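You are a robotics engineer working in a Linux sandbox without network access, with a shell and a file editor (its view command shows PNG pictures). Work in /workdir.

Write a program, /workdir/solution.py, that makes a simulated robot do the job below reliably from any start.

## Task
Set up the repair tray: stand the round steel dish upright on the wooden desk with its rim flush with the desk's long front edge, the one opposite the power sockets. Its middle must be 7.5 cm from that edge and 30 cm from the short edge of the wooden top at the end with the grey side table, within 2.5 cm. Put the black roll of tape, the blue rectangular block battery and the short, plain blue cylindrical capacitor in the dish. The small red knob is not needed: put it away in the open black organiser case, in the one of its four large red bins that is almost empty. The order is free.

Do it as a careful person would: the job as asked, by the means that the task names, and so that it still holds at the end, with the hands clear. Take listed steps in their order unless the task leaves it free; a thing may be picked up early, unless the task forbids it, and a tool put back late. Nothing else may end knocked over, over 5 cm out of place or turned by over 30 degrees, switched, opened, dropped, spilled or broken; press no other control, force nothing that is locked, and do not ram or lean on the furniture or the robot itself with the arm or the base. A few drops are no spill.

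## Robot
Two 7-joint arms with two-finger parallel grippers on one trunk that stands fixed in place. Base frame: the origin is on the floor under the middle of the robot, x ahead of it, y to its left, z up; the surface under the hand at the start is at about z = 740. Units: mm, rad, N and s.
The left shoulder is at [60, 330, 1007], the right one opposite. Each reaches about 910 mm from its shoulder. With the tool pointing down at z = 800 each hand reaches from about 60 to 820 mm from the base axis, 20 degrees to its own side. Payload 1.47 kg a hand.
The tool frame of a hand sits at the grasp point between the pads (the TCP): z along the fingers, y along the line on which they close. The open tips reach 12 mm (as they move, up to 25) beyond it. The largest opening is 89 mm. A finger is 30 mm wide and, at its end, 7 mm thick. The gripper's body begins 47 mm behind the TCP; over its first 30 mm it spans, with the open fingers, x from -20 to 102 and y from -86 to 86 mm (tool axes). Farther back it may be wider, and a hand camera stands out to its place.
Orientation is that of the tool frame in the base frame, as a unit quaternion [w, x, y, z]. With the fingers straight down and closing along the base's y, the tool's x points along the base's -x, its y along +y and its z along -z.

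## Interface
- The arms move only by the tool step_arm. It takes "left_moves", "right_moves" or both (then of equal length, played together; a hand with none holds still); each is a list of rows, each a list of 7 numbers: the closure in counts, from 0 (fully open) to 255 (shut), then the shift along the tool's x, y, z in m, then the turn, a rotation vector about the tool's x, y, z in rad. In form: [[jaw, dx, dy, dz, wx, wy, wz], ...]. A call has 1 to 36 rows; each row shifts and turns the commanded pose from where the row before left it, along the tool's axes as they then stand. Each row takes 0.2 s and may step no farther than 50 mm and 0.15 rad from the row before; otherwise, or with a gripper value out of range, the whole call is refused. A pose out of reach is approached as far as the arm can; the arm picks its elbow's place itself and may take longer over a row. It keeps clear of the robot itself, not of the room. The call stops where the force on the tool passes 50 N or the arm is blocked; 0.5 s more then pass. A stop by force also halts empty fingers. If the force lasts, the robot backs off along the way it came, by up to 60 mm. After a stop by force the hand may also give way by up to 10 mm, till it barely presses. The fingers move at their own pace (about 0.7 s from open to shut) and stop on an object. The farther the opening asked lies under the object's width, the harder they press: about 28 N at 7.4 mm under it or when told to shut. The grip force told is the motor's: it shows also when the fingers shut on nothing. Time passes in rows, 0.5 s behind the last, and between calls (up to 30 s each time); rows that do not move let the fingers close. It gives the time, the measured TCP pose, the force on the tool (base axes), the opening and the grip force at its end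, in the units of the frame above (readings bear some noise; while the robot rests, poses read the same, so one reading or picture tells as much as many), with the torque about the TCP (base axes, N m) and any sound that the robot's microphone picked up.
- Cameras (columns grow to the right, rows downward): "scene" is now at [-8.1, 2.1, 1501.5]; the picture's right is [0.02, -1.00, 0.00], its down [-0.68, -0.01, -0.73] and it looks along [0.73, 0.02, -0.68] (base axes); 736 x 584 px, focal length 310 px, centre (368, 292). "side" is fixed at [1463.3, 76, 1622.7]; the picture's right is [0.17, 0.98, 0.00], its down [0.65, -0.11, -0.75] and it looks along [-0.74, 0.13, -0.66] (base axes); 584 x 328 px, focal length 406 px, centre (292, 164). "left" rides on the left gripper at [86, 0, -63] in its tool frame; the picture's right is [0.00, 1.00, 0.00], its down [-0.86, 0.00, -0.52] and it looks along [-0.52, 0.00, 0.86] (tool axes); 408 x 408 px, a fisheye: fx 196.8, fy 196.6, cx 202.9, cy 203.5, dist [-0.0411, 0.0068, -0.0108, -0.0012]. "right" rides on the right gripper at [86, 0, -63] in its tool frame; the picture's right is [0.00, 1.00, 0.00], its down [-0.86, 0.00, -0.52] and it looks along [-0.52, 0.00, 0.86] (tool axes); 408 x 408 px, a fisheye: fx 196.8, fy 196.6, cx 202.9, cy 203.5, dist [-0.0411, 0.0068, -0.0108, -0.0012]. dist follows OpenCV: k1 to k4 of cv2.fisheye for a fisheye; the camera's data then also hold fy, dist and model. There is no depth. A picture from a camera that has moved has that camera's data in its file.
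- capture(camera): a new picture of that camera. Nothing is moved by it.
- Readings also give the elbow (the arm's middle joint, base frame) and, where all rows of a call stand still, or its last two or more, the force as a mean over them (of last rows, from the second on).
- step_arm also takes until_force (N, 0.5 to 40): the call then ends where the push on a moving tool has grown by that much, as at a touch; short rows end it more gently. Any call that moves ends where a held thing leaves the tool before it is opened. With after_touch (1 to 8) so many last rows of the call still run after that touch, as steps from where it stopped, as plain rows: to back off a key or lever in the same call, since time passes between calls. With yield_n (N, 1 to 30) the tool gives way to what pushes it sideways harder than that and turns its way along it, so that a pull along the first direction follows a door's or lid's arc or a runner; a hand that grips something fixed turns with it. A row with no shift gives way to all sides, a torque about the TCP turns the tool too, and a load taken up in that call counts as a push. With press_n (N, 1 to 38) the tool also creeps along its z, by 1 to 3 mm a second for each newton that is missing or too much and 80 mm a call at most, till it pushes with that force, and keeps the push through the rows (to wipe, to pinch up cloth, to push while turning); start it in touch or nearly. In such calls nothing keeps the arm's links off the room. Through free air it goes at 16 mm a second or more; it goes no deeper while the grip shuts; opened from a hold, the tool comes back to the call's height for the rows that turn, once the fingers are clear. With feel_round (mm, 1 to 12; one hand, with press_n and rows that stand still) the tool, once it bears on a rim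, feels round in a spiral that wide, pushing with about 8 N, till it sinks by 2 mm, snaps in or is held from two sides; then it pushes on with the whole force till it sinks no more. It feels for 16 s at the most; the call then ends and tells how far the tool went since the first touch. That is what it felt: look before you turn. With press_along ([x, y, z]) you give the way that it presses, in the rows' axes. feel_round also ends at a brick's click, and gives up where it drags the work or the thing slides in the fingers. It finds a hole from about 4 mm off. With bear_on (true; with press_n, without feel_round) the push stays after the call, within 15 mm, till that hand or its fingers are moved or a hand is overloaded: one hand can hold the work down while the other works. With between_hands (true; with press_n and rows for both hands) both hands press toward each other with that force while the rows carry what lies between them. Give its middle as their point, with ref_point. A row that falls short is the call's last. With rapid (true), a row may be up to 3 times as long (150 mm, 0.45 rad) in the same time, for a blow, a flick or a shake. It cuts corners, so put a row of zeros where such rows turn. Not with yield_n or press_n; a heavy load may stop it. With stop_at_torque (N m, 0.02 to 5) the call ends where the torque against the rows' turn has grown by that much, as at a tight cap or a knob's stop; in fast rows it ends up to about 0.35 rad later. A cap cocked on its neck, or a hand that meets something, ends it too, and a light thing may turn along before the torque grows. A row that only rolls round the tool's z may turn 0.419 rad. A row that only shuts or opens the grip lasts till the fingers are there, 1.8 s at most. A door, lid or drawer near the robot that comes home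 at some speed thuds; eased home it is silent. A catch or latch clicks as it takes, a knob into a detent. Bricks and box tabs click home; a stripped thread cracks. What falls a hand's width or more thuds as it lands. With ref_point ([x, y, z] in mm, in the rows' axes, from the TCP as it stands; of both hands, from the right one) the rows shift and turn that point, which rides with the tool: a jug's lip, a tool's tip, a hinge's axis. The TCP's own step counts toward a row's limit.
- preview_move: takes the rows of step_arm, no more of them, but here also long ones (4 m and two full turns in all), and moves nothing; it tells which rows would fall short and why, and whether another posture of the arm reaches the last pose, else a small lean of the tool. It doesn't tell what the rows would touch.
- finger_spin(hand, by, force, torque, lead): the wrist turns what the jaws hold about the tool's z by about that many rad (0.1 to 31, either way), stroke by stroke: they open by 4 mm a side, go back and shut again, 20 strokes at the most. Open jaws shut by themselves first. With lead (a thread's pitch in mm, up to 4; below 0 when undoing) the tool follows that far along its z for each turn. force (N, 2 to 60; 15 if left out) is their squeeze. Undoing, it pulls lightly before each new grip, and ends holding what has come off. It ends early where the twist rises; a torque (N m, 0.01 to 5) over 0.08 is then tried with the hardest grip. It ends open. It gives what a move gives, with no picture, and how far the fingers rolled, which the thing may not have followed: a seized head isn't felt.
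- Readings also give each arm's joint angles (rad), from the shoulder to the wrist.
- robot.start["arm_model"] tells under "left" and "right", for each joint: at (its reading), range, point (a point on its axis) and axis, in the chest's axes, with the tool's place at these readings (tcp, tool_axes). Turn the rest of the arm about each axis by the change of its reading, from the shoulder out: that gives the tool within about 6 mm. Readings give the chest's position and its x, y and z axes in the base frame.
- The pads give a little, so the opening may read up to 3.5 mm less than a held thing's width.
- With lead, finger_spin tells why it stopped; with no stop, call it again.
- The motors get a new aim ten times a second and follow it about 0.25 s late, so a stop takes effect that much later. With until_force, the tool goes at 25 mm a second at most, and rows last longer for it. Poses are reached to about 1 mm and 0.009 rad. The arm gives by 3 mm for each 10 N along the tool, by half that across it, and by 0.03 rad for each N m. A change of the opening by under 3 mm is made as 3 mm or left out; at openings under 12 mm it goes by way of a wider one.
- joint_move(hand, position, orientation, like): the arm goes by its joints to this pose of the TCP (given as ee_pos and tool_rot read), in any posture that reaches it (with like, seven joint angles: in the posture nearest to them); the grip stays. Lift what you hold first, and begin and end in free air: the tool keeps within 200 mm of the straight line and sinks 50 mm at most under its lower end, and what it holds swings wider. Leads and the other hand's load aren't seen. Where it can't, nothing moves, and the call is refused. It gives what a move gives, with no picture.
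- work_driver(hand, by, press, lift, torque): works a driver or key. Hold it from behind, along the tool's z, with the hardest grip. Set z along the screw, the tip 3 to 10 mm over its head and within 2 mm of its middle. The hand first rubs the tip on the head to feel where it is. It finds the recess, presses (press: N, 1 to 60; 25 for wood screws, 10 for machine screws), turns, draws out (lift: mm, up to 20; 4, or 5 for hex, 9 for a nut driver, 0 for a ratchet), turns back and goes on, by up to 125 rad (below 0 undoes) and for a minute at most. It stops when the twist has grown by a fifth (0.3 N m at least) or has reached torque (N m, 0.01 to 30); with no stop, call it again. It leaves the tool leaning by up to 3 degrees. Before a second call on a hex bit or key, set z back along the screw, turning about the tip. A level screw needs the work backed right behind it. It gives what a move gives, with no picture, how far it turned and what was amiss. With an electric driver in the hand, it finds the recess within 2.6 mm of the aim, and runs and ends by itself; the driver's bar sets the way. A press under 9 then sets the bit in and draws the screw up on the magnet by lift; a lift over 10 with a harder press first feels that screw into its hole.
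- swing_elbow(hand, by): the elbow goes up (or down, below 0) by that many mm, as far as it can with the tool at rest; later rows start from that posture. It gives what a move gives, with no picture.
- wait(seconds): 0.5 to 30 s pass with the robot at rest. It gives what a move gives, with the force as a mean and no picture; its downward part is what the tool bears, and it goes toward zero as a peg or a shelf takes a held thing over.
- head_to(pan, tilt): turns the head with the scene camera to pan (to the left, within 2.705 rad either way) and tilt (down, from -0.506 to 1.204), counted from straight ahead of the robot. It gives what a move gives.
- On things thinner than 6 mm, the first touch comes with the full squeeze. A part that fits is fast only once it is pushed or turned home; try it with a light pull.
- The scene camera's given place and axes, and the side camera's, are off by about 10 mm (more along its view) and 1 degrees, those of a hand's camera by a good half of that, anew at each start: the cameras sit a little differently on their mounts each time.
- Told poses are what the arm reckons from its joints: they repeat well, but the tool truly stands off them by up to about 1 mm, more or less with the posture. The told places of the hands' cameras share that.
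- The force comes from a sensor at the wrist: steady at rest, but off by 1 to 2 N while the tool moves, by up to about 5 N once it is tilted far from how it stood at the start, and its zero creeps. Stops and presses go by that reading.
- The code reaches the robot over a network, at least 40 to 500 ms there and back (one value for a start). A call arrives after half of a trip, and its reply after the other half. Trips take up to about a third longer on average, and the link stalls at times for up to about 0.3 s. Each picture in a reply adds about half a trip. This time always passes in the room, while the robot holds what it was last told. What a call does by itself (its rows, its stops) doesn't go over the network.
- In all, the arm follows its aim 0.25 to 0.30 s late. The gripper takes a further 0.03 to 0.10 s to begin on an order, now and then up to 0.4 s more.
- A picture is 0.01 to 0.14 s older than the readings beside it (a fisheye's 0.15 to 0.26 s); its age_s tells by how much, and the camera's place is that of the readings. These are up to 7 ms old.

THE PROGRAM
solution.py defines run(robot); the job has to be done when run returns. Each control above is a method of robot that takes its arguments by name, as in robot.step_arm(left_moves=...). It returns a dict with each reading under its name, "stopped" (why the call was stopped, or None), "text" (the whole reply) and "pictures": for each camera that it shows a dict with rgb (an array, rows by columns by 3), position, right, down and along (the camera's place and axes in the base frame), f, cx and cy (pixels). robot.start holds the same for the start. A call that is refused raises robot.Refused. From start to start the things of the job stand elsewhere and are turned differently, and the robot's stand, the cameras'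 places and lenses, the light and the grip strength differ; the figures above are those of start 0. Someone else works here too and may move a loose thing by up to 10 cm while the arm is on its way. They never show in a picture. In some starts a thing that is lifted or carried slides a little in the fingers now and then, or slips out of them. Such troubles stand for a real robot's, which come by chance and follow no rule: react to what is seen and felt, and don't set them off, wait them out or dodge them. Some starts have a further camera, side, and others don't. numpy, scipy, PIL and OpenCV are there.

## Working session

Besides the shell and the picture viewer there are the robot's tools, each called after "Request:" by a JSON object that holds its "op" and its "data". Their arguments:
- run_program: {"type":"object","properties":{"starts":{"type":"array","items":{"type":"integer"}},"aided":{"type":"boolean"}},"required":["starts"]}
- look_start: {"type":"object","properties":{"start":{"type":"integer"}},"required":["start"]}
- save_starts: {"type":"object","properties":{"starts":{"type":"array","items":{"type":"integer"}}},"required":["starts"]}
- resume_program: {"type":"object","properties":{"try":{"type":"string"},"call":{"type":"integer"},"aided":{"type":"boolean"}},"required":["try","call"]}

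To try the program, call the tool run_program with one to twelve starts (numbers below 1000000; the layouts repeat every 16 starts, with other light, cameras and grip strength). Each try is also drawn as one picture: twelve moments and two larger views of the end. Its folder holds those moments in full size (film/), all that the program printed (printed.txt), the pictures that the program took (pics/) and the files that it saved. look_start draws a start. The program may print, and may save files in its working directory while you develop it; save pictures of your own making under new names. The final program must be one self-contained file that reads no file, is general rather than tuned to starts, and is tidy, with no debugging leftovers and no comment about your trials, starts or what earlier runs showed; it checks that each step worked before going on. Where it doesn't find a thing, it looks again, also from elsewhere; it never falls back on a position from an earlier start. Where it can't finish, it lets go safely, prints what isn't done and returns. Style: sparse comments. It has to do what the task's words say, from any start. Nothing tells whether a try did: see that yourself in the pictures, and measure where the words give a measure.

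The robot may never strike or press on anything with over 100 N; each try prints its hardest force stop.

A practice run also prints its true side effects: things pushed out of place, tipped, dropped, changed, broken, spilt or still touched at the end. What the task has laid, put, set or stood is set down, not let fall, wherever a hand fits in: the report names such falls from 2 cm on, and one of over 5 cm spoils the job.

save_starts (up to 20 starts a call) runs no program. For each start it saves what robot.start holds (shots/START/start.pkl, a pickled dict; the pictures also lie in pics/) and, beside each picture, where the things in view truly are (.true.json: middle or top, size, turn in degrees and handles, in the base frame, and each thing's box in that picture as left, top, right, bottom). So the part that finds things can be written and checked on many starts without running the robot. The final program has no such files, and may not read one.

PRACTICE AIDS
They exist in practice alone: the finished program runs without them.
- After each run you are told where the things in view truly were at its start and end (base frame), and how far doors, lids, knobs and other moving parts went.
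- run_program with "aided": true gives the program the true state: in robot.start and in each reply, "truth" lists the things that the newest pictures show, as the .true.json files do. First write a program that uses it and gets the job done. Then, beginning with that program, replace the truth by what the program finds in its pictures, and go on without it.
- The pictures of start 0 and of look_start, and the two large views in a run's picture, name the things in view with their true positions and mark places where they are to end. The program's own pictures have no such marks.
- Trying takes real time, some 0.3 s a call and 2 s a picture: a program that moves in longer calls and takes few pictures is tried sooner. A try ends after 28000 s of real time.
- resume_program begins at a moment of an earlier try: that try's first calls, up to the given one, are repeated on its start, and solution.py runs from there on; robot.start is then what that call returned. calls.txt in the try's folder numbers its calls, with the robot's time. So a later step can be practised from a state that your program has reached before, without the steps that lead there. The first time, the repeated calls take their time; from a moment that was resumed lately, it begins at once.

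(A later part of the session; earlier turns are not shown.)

Request:
{"op": "run_program", "data": {"starts": [36,37,38,39,41,42,43,44], "aided": true}}

```text
start 36: the program ran to its end; ended at 574 s after 342 calls; force stops 0; side effects: none; picture: runs/020_start36/film.png
truly, at the start (base frame, mm): steel parts dish middle [460.0, 250.0, 761.0], turned -90.0 degrees; electronics desk top [550.0, 520.0, 740.0], turned -90.0 degrees; insulating tape middle [356.0, 49.0, 749.0], turned 178.0 degrees; parts dish top [460.0, 250.0, 754.0], turned -90.0 degrees; block battery middle [593.0, -79.0, 764.0], turned 36.0 degrees; large capacitor middle [473.0, 23.0, 748.0], turned 107.0 degrees; spare knob middle [418.0, -107.0, 748.0], turned -55.0 degrees; front corner bin top [690.0, -361.0, 744.0], turned -90.0 degrees; push switch bin middle [670.0, -227.0, 765.0], turned -90.0 degrees; front case latch middle [717.0, -193.0, 765.0], turned to 178.0 degrees (shut 0.0, open 178.0); brass potentiometer bin middle [710.0, -227.0, 765.0], turned -90.0 degrees; red test lead middle [590.0, 56.0, 746.0]; red probe middle [578.0, 235.0, 745.0], turned -90.0 degrees; display bin middle [710.0, -281.0, 765.0], turned -90.0 degrees; new carbon filter middle [715.0, -82.0, 745.0], turned -90.0 degrees; black probe middle [620.0, 235.0, 745.0], turned -90.0 degrees
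truly, at the end (base frame, mm): steel parts dish middle [373.0, 149.0, 761.0], turned -90.0 degrees; electronics desk top [550.0, 520.0, 740.0], turned -90.0 degrees; insulating tape middle [395.0, 142.0, 763.0], turned -168.0 degrees; parts dish top [373.0, 149.0, 754.0], turned -90.0 degrees; block battery middle [373.0, 187.0, 778.0], turned 20.0 degrees; large capacitor middle [395.0, 139.0, 773.0], turned 26.0 degrees; spare knob middle [546.0, -91.0, 748.0], turned -60.0 degrees; front corner bin top [690.0, -361.0, 744.0], turned -90.0 degrees; soldering iron middle [606.0, 586.0, 780.0], turned -90.0 degrees; iron stand middle [605.0, 572.0, 763.0], turned -90.0 degrees; green rechargeable cell middle [596.0, 350.0, 748.0], turned -90.0 degrees; orange rechargeable cell middle [611.0, 350.0, 748.0], turned -90.0 degrees; tin of brass wool middle [690.0, 565.0, 755.0], turned -90.0 degrees; blue rechargeable cell middle [626.0, 350.0, 748.0], turned -90.0 degrees; cell tray middle [620.0, 350.0, 744.0], turned -90.0 degrees; blinker kit board middle [670.0, 415.0, 746.0], turned -90.0 degrees
truly, parts that move: front case latch turns from 0 (shut) to 178 (open) degrees: 178 at the start, 178 to 178 on the way, 178 at the end; meter dial turns from 0 (shut) to 270 (open) degrees: 0 at the start, 0 to 0 on the way, 0 at the end; switch plunger slides from 0 (shut) to 2 (open) mm: -0 at the start, -0 to -0 on the way, -0 at the end
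Trouble: the knob slipped out
Trouble: the fingers missed the knob (opening 20.1 mm)
Trouble: the tape slipped out
Trouble: the capacitor slipped out
Trouble: the battery slipped out
Trouble: the fingers missed the knob (opening 20.1 mm)
Trouble: the fingers missed the knob (opening 20.1 mm)
Trouble: the fingers missed the knob (opening 20.1 mm)
Trouble: the fingers missed the knob (opening 20.1 mm)
Not done: knob, capacitor

start 37: the program ran to its end; ended at 429 s after 215 calls; force stops 0; side effects: none; picture: runs/020_start37/film.png
truly, at the start (base frame, mm): steel parts dish middle [460.0, 300.0, 761.0], turned -90.0 degrees; electronics desk top [550.0, 570.0, 740.0], turned -90.0 degrees; insulating tape middle [384.0, 90.0, 749.0], turned -61.0 degrees; parts dish top [460.0, 300.0, 754.0], turned -90.0 degrees; block battery middle [411.0, -8.0, 764.0], turned 19.0 degrees; large capacitor middle [538.0, 69.0, 748.0], turned -45.0 degrees; spare knob middle [517.0, 114.0, 748.0], turned -158.0 degrees; front corner bin top [690.0, -311.0, 744.0], turned -90.0 degrees; red probe middle [578.0, 285.0, 745.0], turned -90.0 degrees; green rechargeable cell middle [596.0, 400.0, 748.0], turned -90.0 degrees; orange rechargeable cell middle [611.0, 400.0, 748.0], turned -90.0 degrees; black probe middle [620.0, 285.0, 745.0], turned -90.0 degrees; blue rechargeable cell middle [626.0, 400.0, 748.0], turned -90.0 degrees; cell tray middle [620.0, 400.0, 744.0], turned -90.0 degrees; purple rechargeable cell middle [641.0, 400.0, 748.0], turned -90.0 degrees; push switch bin middle [670.0, -177.0, 765.0], turned -90.0 degrees
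truly, at the end (base frame, mm): steel parts dish middle [376.0, 202.0, 761.0], turned -89.0 degrees; electronics desk top [550.0, 570.0, 740.0], turned -90.0 degrees; insulating tape middle [360.0, 193.0, 763.0], turned -53.0 degrees; parts dish top [376.0, 202.0, 754.0], turned -89.0 degrees; block battery middle [391.0, 165.0, 767.0], turned 124.0 degrees; large capacitor middle [424.0, 208.0, 762.0], turned -147.0 degrees; spare knob middle [682.0, -310.0, 753.0], turned 120.0 degrees; front corner bin top [690.0, -311.0, 744.0], turned -90.0 degrees; soldering iron middle [606.0, 636.0, 780.0], turned -90.0 degrees; iron stand middle [605.0, 622.0, 763.0], turned -90.0 degrees; green rechargeable cell middle [596.0, 400.0, 748.0], turned -90.0 degrees; orange rechargeable cell middle [611.0, 400.0, 748.0], turned -90.0 degrees; blue rechargeable cell middle [626.0, 400.0, 748.0], turned -90.0 degrees; cell tray middle [620.0, 400.0, 744.0], turned -90.0 degrees; purple rechargeable cell middle [641.0, 400.0, 748.0], turned -90.0 degrees; blinker kit board middle [670.0, 465.0, 746.0], turned -90.0 degrees
truly, parts that move: meter dial turns from 0 (shut) to 270 (open) degrees: 0 at the start, 0 to 0 on the way, 0 at the end; front case latch turns from 0 (shut) to 178 (open) degrees: 178 at the start, 178 to 178 on the way, 178 at the end; switch plunger slides from 0 (shut) to 2 (open) mm: -0 at the start, -0 to -0 on the way, -0 at the end
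Trouble: the knob slipped out
Trouble: the tape slipped out
Trouble: the fingers missed the tape (opening 0.0 mm)
Trouble: the battery slipped out
Trouble: the capacitor slipped out
Done; the dish is 3 mm from its place.

start 38: the program ran to its end; ended at 456 s after 269 calls; force stops 0; side effects: none; picture: runs/020_start38/film.png
truly, at the start (base frame, mm): steel parts dish middle [510.0, 350.0, 761.0], turned -90.0 degrees; electronics desk top [600.0, 620.0, 740.0], turned -90.0 degrees; insulating tape middle [396.0, 112.0, 749.0], turned -106.0 degrees; parts dish top [510.0, 350.0, 754.0], turned -90.0 degrees; block battery middle [431.0, 40.0, 764.0], turned 136.0 degrees; large capacitor middle [519.0, 93.0, 748.0], turned 157.0 degrees; spare knob middle [360.0, 11.0, 748.0], turned -137.0 degrees; front corner bin top [740.0, -261.0, 744.0], turned -90.0 degrees
truly, at the end (base frame, mm): steel parts dish middle [425.0, 253.0, 761.0], turned -86.0 degrees; electronics desk top [600.0, 620.0, 740.0], turned -90.0 degrees; insulating tape middle [447.0, 246.0, 763.0], turned -102.0 degrees; parts dish top [425.0, 253.0, 754.0], turned -86.0 degrees; block battery middle [390.0, 267.0, 771.0], turned 158.0 degrees; large capacitor middle [393.0, 295.0, 762.0], turned -53.0 degrees; spare knob middle [730.0, -260.0, 753.0], turned 121.0 degrees; front corner bin top [740.0, -261.0, 744.0], turned -90.0 degrees; green rechargeable cell middle [646.0, 450.0, 748.0], turned -90.0 degrees; soldering iron middle [656.0, 686.0, 780.0], turned -90.0 degrees; orange rechargeable cell middle [661.0, 450.0, 748.0], turned -90.0 degrees; iron stand middle [655.0, 672.0, 763.0], turned -90.0 degrees; cell tray middle [670.0, 450.0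, 744.0], turned -90.0 degrees; blue rechargeable cell middle [676.0, 450.0, 748.0], turned -90.0 degrees; purple rechargeable cell middle [691.0, 450.0, 748.0], turned -90.0 degrees; red probe middle [628.0, 335.0, 745.0], turned -90.0 degrees
truly, parts that move: meter dial turns from 0 (shut) to 270 (open) degrees: 0 at the start, 0 to 0 on the way, 0 at the end; switch plunger slides from 0 (shut) to 2 (open) mm: -0 at the start, -0 to -0 on the way, -0 at the end; front case latch turns from 0 (shut) to 178 (open) degrees: 178 at the start, 178 to 178 on the way, 178 at the end
Trouble: the fingers missed the knob (opening 0.0 mm)
Trouble: the knob slipped out
Trouble: the tape slipped out
Trouble: the capacitor slipped out
Trouble: the battery slipped out
Done; the dish is 3 mm from its place.

start 39: the program ran to its end; ended at 352 s after 189 calls; force stops 0; side effects: none; picture: runs/020_start39/film.png
truly, at the start (base frame, mm): steel parts dish middle [510.0, 350.0, 761.0], turned -90.0 degrees; electronics desk top [600.0, 620.0, 740.0], turned -90.0 degrees; insulating tape middle [409.0, 187.0, 749.0], turned 146.0 degrees; parts dish top [510.0, 350.0, 754.0], turned -90.0 degrees; block battery middle [427.0, 28.0, 764.0], turned -134.0 degrees; large capacitor middle [557.0, 139.0, 748.0], turned -19.0 degrees; spare knob middle [471.0, 98.0, 748.0], turned -157.0 degrees; front corner bin top [740.0, -261.0, 744.0], turned -90.0 degrees; red probe middle [628.0, 335.0, 745.0], turned -90.0 degrees
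truly, at the end (base frame, mm): steel parts dish middle [428.0, 251.0, 761.0], turned -89.0 degrees; electronics desk top [600.0, 620.0, 740.0], turned -90.0 degrees; insulating tape middle [409.0, 265.0, 763.0], turned 136.0 degrees; parts dish top [428.0, 251.0, 754.0], turned -89.0 degrees; block battery middle [438.0, 218.0, 770.0], turned -108.0 degrees; large capacitor middle [469.0, 241.0, 762.0], turned -28.0 degrees; spare knob middle [730.0, -260.0, 753.0], turned 146.0 degrees; front corner bin top [740.0, -261.0, 744.0], turned -90.0 degrees; green rechargeable cell middle [646.0, 450.0, 748.0], turned -90.0 degrees; soldering iron middle [656.0, 686.0, 780.0], turned -90.0 degrees; orange rechargeable cell middle [661.0, 450.0, 748.0], turned -90.0 degrees; iron stand middle [655.0, 672.0, 763.0], turned -90.0 degrees; cell tray middle [670.0, 450.0, 744.0], turned -90.0 degrees; blue rechargeable cell middle [676.0, 450.0, 748.0], turned -90.0 degrees; purple rechargeable cell middle [691.0, 450.0, 748.0], turned -90.0 degrees; red probe middle [628.0, 335.0, 745.0], turned -90.0 degrees
truly, parts that move: meter dial turns from 0 (shut) to 270 (open) degrees: 0 at the start, 0 to 0 on the way, 0 at the end; front case latch turns from 0 (shut) to 178 (open) degrees: 178 at the start, 178 to 178 on the way, 178 at the end; switch plunger slides from 0 (shut) to 2 (open) mm: -0 at the start, -0 to -0 on the way, -0 at the end
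Trouble: the knob slipped out
Trouble: the tape slipped out
Trouble: the capacitor slipped out
Trouble: the battery slipped out
Done; the dish is 4 mm from its place.

start 41: the program ran to its end; ended at 327 s after 186 calls; force stops 0; side effects: none; picture: runs/020_start41/film.png
truly, at the start (base frame, mm): steel parts dish middle [410.0, 300.0, 761.0], turned -90.0 degrees; electronics desk top [500.0, 570.0, 740.0], turned -90.0 degrees; insulating tape middle [308.0, 113.0, 749.0], turned -3.0 degrees; parts dish top [410.0, 300.0, 754.0], turned -90.0 degrees; block battery middle [330.0, -29.0, 764.0], turned -84.0 degrees; large capacitor middle [397.0, 58.0, 748.0], turned -158.0 degrees; spare knob middle [570.0, -87.0, 748.0], turned -60.0 degrees; front corner bin top [640.0, -311.0, 744.0], turned -90.0 degrees; red probe middle [528.0, 285.0, 745.0], turned -90.0 degrees; black probe middle [570.0, 285.0, 745.0], turned -90.0 degrees; green rechargeable cell middle [546.0, 400.0, 748.0], turned -90.0 degrees; orange rechargeable cell middle [561.0, 400.0, 748.0], turned -90.0 degrees; blue rechargeable cell middle [576.0, 400.0, 748.0], turned -90.0 degrees; cell tray middle [570.0, 400.0, 744.0], turned -90.0 degrees; black test lead plug middle [610.0, 120.0, 779.0], turned -90.0 degrees; black test lead middle [602.0, 172.0, 746.0]
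truly, at the end (base frame, mm): steel parts dish middle [324.0, 200.0, 761.0], turned -91.0 degrees; electronics desk top [500.0, 570.0, 740.0], turned -90.0 degrees; insulating tape middle [327.0, 220.0, 763.0], turned 2.0 degrees; parts dish top [324.0, 200.0, 754.0], turned -91.0 degrees; block battery middle [339.0, 165.0, 778.0], turned -75.0 degrees; large capacitor middle [286.0, 198.0, 762.0], turned 55.0 degrees; spare knob middle [630.0, -309.0, 753.0], turned 66.0 degrees; front corner bin top [640.0, -311.0, 744.0], turned -90.0 degrees; soldering iron middle [556.0, 636.0, 780.0], turned -90.0 degrees; iron stand middle [555.0, 622.0, 763.0], turned -90.0 degrees; green rechargeable cell middle [546.0, 400.0, 748.0], turned -90.0 degrees; orange rechargeable cell middle [561.0, 400.0, 748.0], turned -90.0 degrees; blue rechargeable cell middle [576.0, 400.0, 748.0], turned -90.0 degrees; cell tray middle [570.0, 400.0, 744.0], turned -90.0 degrees; blinker kit board middle [620.0, 465.0, 746.0], turned -90.0 degrees; purple rechargeable cell middle [591.0, 400.0, 748.0], turned -90.0 degrees
truly, parts that move: meter dial turns from 0 (shut) to 270 (open) degrees: 0 at the start, 0 to 0 on the way, 0 at the end; front case latch turns from 0 (shut) to 178 (open) degrees: 178 at the start, 178 to 178 on the way, 178 at the end; switch plunger slides from 0 (shut) to 2 (open) mm: -0 at the start, -0 to -0 on the way, -0 at the end
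Trouble: the knob slipped out
Trouble: the tape slipped out
Trouble: the capacitor slipped out
Trouble: the battery slipped out
Done; the dish is 0 mm from its place.

start 42: the program ran to its end; ended at 437 s after 249 calls; force stops 0; side effects: none; picture: runs/020_start42/film.png
truly, at the start (base frame, mm): steel parts dish middle [460.0, 250.0, 761.0], turned -90.0 degrees; electronics desk top [550.0, 520.0, 740.0], turned -90.0 degrees; insulating tape middle [451.0, 99.0, 749.0], turned -121.0 degrees; parts dish top [460.0, 250.0, 754.0], turned -90.0 degrees; block battery middle [339.0, -22.0, 764.0], turned -72.0 degrees; large capacitor middle [529.0, -34.0, 748.0], turned -145.0 degrees; spare knob middle [391.0, -28.0, 748.0], turned 67.0 degrees; front corner bin top [690.0, -361.0, 744.0], turned -90.0 degrees; red probe middle [578.0, 235.0, 745.0], turned -90.0 degrees; black probe middle [620.0, 235.0, 745.0], turned -90.0 degrees; green rechargeable cell middle [596.0, 350.0, 748.0], turned -90.0 degrees; orange rechargeable cell middle [611.0, 350.0, 748.0], turned -90.0 degrees; blue rechargeable cell middle [626.0, 350.0, 748.0], turned -90.0 degrees; cell tray middle [620.0, 350.0, 744.0], turned -90.0 degrees; purple rechargeable cell middle [641.0, 350.0, 748.0], turned -90.0 degrees; black test lead middle [652.0, 122.0, 746.0]
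truly, at the end (base frame, mm): steel parts dish middle [376.0, 152.0, 761.0], turned -85.0 degrees; electronics desk top [550.0, 520.0, 740.0], turned -90.0 degrees; insulating tape middle [517.0, 133.0, 771.0], turned 167.0 degrees; parts dish top [376.0, 152.0, 754.0], turned -85.0 degrees; block battery middle [382.0, 128.0, 767.0], turned 6.0 degrees; large capacitor middle [408.0, 161.0, 762.0], turned -145.0 degrees; spare knob middle [679.0, -360.0, 753.0], turned 26.0 degrees; front corner bin top [690.0, -361.0, 744.0], turned -90.0 degrees; soldering iron middle [606.0, 586.0, 780.0], turned -90.0 degrees; iron stand middle [605.0, 572.0, 763.0], turned -90.0 degrees; green rechargeable cell middle [596.0, 350.0, 748.0], turned -90.0 degrees; orange rechargeable cell middle [611.0, 350.0, 748.0], turned -90.0 degrees; tin of brass wool middle [690.0, 565.0, 755.0], turned -90.0 degrees; blue rechargeable cell middle [626.0, 350.0, 748.0], turned -90.0 degrees; cell tray middle [620.0, 350.0, 744.0], turned -90.0 degrees; blinker kit board middle [670.0, 415.0, 746.0], turned -90.0 degrees
truly, parts that move: meter dial turns from 0 (shut) to 270 (open) degrees: 0 at the start, 0 to 0 on the way, 0 at the end; switch plunger slides from 0 (shut) to 2 (open) mm: -0 at the start, -0 to -0 on the way, -0 at the end
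Trouble: the knob slipped out
Trouble: the tape slipped out
Trouble: the capacitor slipped out
Trouble: the battery slipped out
Not done: tape

start 43: the program ran to its end; ended at 411 s after 232 calls; force stops 0; side effects: none; picture: runs/020_start43/film.png
truly, at the start (base frame, mm): steel parts dish middle [460.0, 350.0, 761.0], turned -90.0 degrees; electronics desk top [550.0, 620.0, 740.0], turned -90.0 degrees; insulating tape middle [419.0, 162.0, 749.0], turned -51.0 degrees; parts dish top [460.0, 350.0, 754.0], turned -90.0 degrees; block battery middle [458.0, 34.0, 764.0], turned 171.0 degrees; large capacitor middle [329.0, 128.0, 748.0], turned -132.0 degrees; spare knob middle [448.0, 71.0, 748.0], turned -54.0 degrees; front corner bin top [690.0, -261.0, 744.0], turned -90.0 degrees; push switch bin middle [670.0, -127.0, 765.0], turned -90.0 degrees; red test lead middle [590.0, 156.0, 746.0]; red probe middle [578.0, 335.0, 745.0], turned -90.0 degrees; front case latch middle [717.0, -93.0, 765.0], turned to 178.0 degrees (shut 0.0, open 178.0); green rechargeable cell middle [596.0, 450.0, 748.0], turned -90.0 degrees; brass potentiometer bin middle [710.0, -127.0, 765.0], turned -90.0 degrees; orange rechargeable cell middle [611.0, 450.0, 748.0], turned -90.0 degrees; black probe middle [620.0, 335.0, 745.0], turned -90.0 degrees
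truly, at the end (base frame, mm): steel parts dish middle [373.0, 248.0, 761.0], turned -85.0 degrees; electronics desk top [550.0, 620.0, 740.0], turned -90.0 degrees; insulating tape middle [384.0, 267.0, 763.0], turned 72.0 degrees; parts dish top [373.0, 248.0, 754.0], turned -85.0 degrees; block battery middle [334.0, 242.0, 778.0], turned -152.0 degrees; large capacitor middle [392.0, 225.0, 762.0], turned 97.0 degrees; green rechargeable cell middle [596.0, 450.0, 748.0], turned -90.0 degrees; soldering iron middle [606.0, 686.0, 780.0], turned -90.0 degrees; orange rechargeable cell middle [611.0, 450.0, 748.0], turned -90.0 degrees; iron stand middle [605.0, 672.0, 763.0], turned -90.0 degrees; blue rechargeable cell middle [626.0, 450.0, 748.0], turned -90.0 degrees; cell tray middle [620.0, 450.0, 744.0], turned -90.0 degrees; purple rechargeable cell middle [641.0, 450.0, 748.0], turned -90.0 degrees; blinker kit board middle [670.0, 515.0, 746.0], turned -90.0 degrees; red probe middle [578.0, 335.0, 745.0], turned -90.0 degrees; black probe middle [620.0, 335.0, 745.0], turned -90.0 degrees
truly, parts that move: front case latch turns from 0 (shut) to 178 (open) degrees: 178 at the start, 178 to 178 on the way, 178 at the end; meter dial turns from 0 (shut) to 270 (open) degrees: 0 at the start, 0 to 0 on the way, 0 at the end; switch plunger slides from 0 (shut) to 2 (open) mm: -0 at the start, -0 to -0 on the way, -0 at the end
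Trouble: the knob slipped out
Trouble: the tape slipped out
Trouble: the capacitor slipped out
Trouble: the battery slipped out
Done; the dish is 3 mm from its place.

start 44: the program ran to its end; ended at 565 s after 365 calls; force stops 0; side effects: none; picture: runs/020_start44/film.png
truly, at the start (base frame, mm): steel parts dish middle [410.0, 250.0, 761.0], turned -90.0 degrees; electronics desk top [500.0, 520.0, 740.0], turned -90.0 degrees; insulating tape middle [344.0, 70.0, 749.0], turned -6.0 degrees; parts dish top [410.0, 250.0, 754.0], turned -90.0 degrees; block battery middle [294.0, -84.0, 764.0], turned 105.0 degrees; large capacitor middle [285.0, -18.0, 748.0], turned -43.0 degrees; spare knob middle [543.0, -39.0, 748.0], turned 137.0 degrees; front corner bin top [640.0, -361.0, 744.0], turned -90.0 degrees; push switch bin middle [620.0, -227.0, 765.0], turned -90.0 degrees; red probe middle [528.0, 235.0, 745.0], turned -90.0 degrees; front case latch middle [667.0, -193.0, 765.0], turned to 178.0 degrees (shut 0.0, open 178.0); brass potentiometer bin middle [660.0, -227.0, 765.0], turned -90.0 degrees; black probe middle [570.0, 235.0, 745.0], turned -90.0 degrees; green rechargeable cell middle [546.0, 350.0, 748.0], turned -90.0 degrees; display bin middle [660.0, -281.0, 765.0], turned -90.0 degrees; orange rechargeable cell middle [561.0, 350.0, 748.0], turned -90.0 degrees
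truly, at the end (base frame, mm): steel parts dish middle [328.0, 151.0, 761.0], turned -90.0 degrees; electronics desk top [500.0, 520.0, 740.0], turned -90.0 degrees; insulating tape middle [311.0, 168.0, 763.0], turned -4.0 degrees; parts dish top [328.0, 151.0, 754.0], turned -90.0 degrees; block battery middle [320.0, 115.0, 778.0], turned 95.0 degrees; large capacitor middle [368.0, 153.0, 762.0], turned -31.0 degrees; spare knob middle [596.0, -100.0, 748.0], turned 109.0 degrees; front corner bin top [640.0, -361.0, 744.0], turned -90.0 degrees; soldering iron middle [556.0, 586.0, 780.0], turned -90.0 degrees; iron stand middle [555.0, 572.0, 763.0], turned -90.0 degrees; green rechargeable cell middle [546.0, 350.0, 748.0], turned -90.0 degrees; tin of brass wool middle [640.0, 565.0, 755.0], turned -90.0 degrees; orange rechargeable cell middle [561.0, 350.0, 748.0], turned -90.0 degrees; blue rechargeable cell middle [576.0, 350.0, 748.0], turned -90.0 degrees; blinker kit board middle [620.0, 415.0, 746.0], turned -90.0 degrees; cell tray middle [570.0, 350.0, 744.0], turned -90.0 degrees
truly, parts that move: front case latch turns from 0 (shut) to 178 (open) degrees: 178 at the start, 178 to 178 on the way, 178 at the end; meter dial turns from 0 (shut) to 270 (open) degrees: 0 at the start, 0 to 0 on the way, 0 at the end; switch plunger slides from 0 (shut) to 2 (open) mm: -0 at the start, -0 to -0 on the way, -0 at the end
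Trouble: the knob slipped out
Trouble: the tape slipped out
Trouble: the capacitor slipped out
Trouble: the battery slipped out
Not done: knob
```

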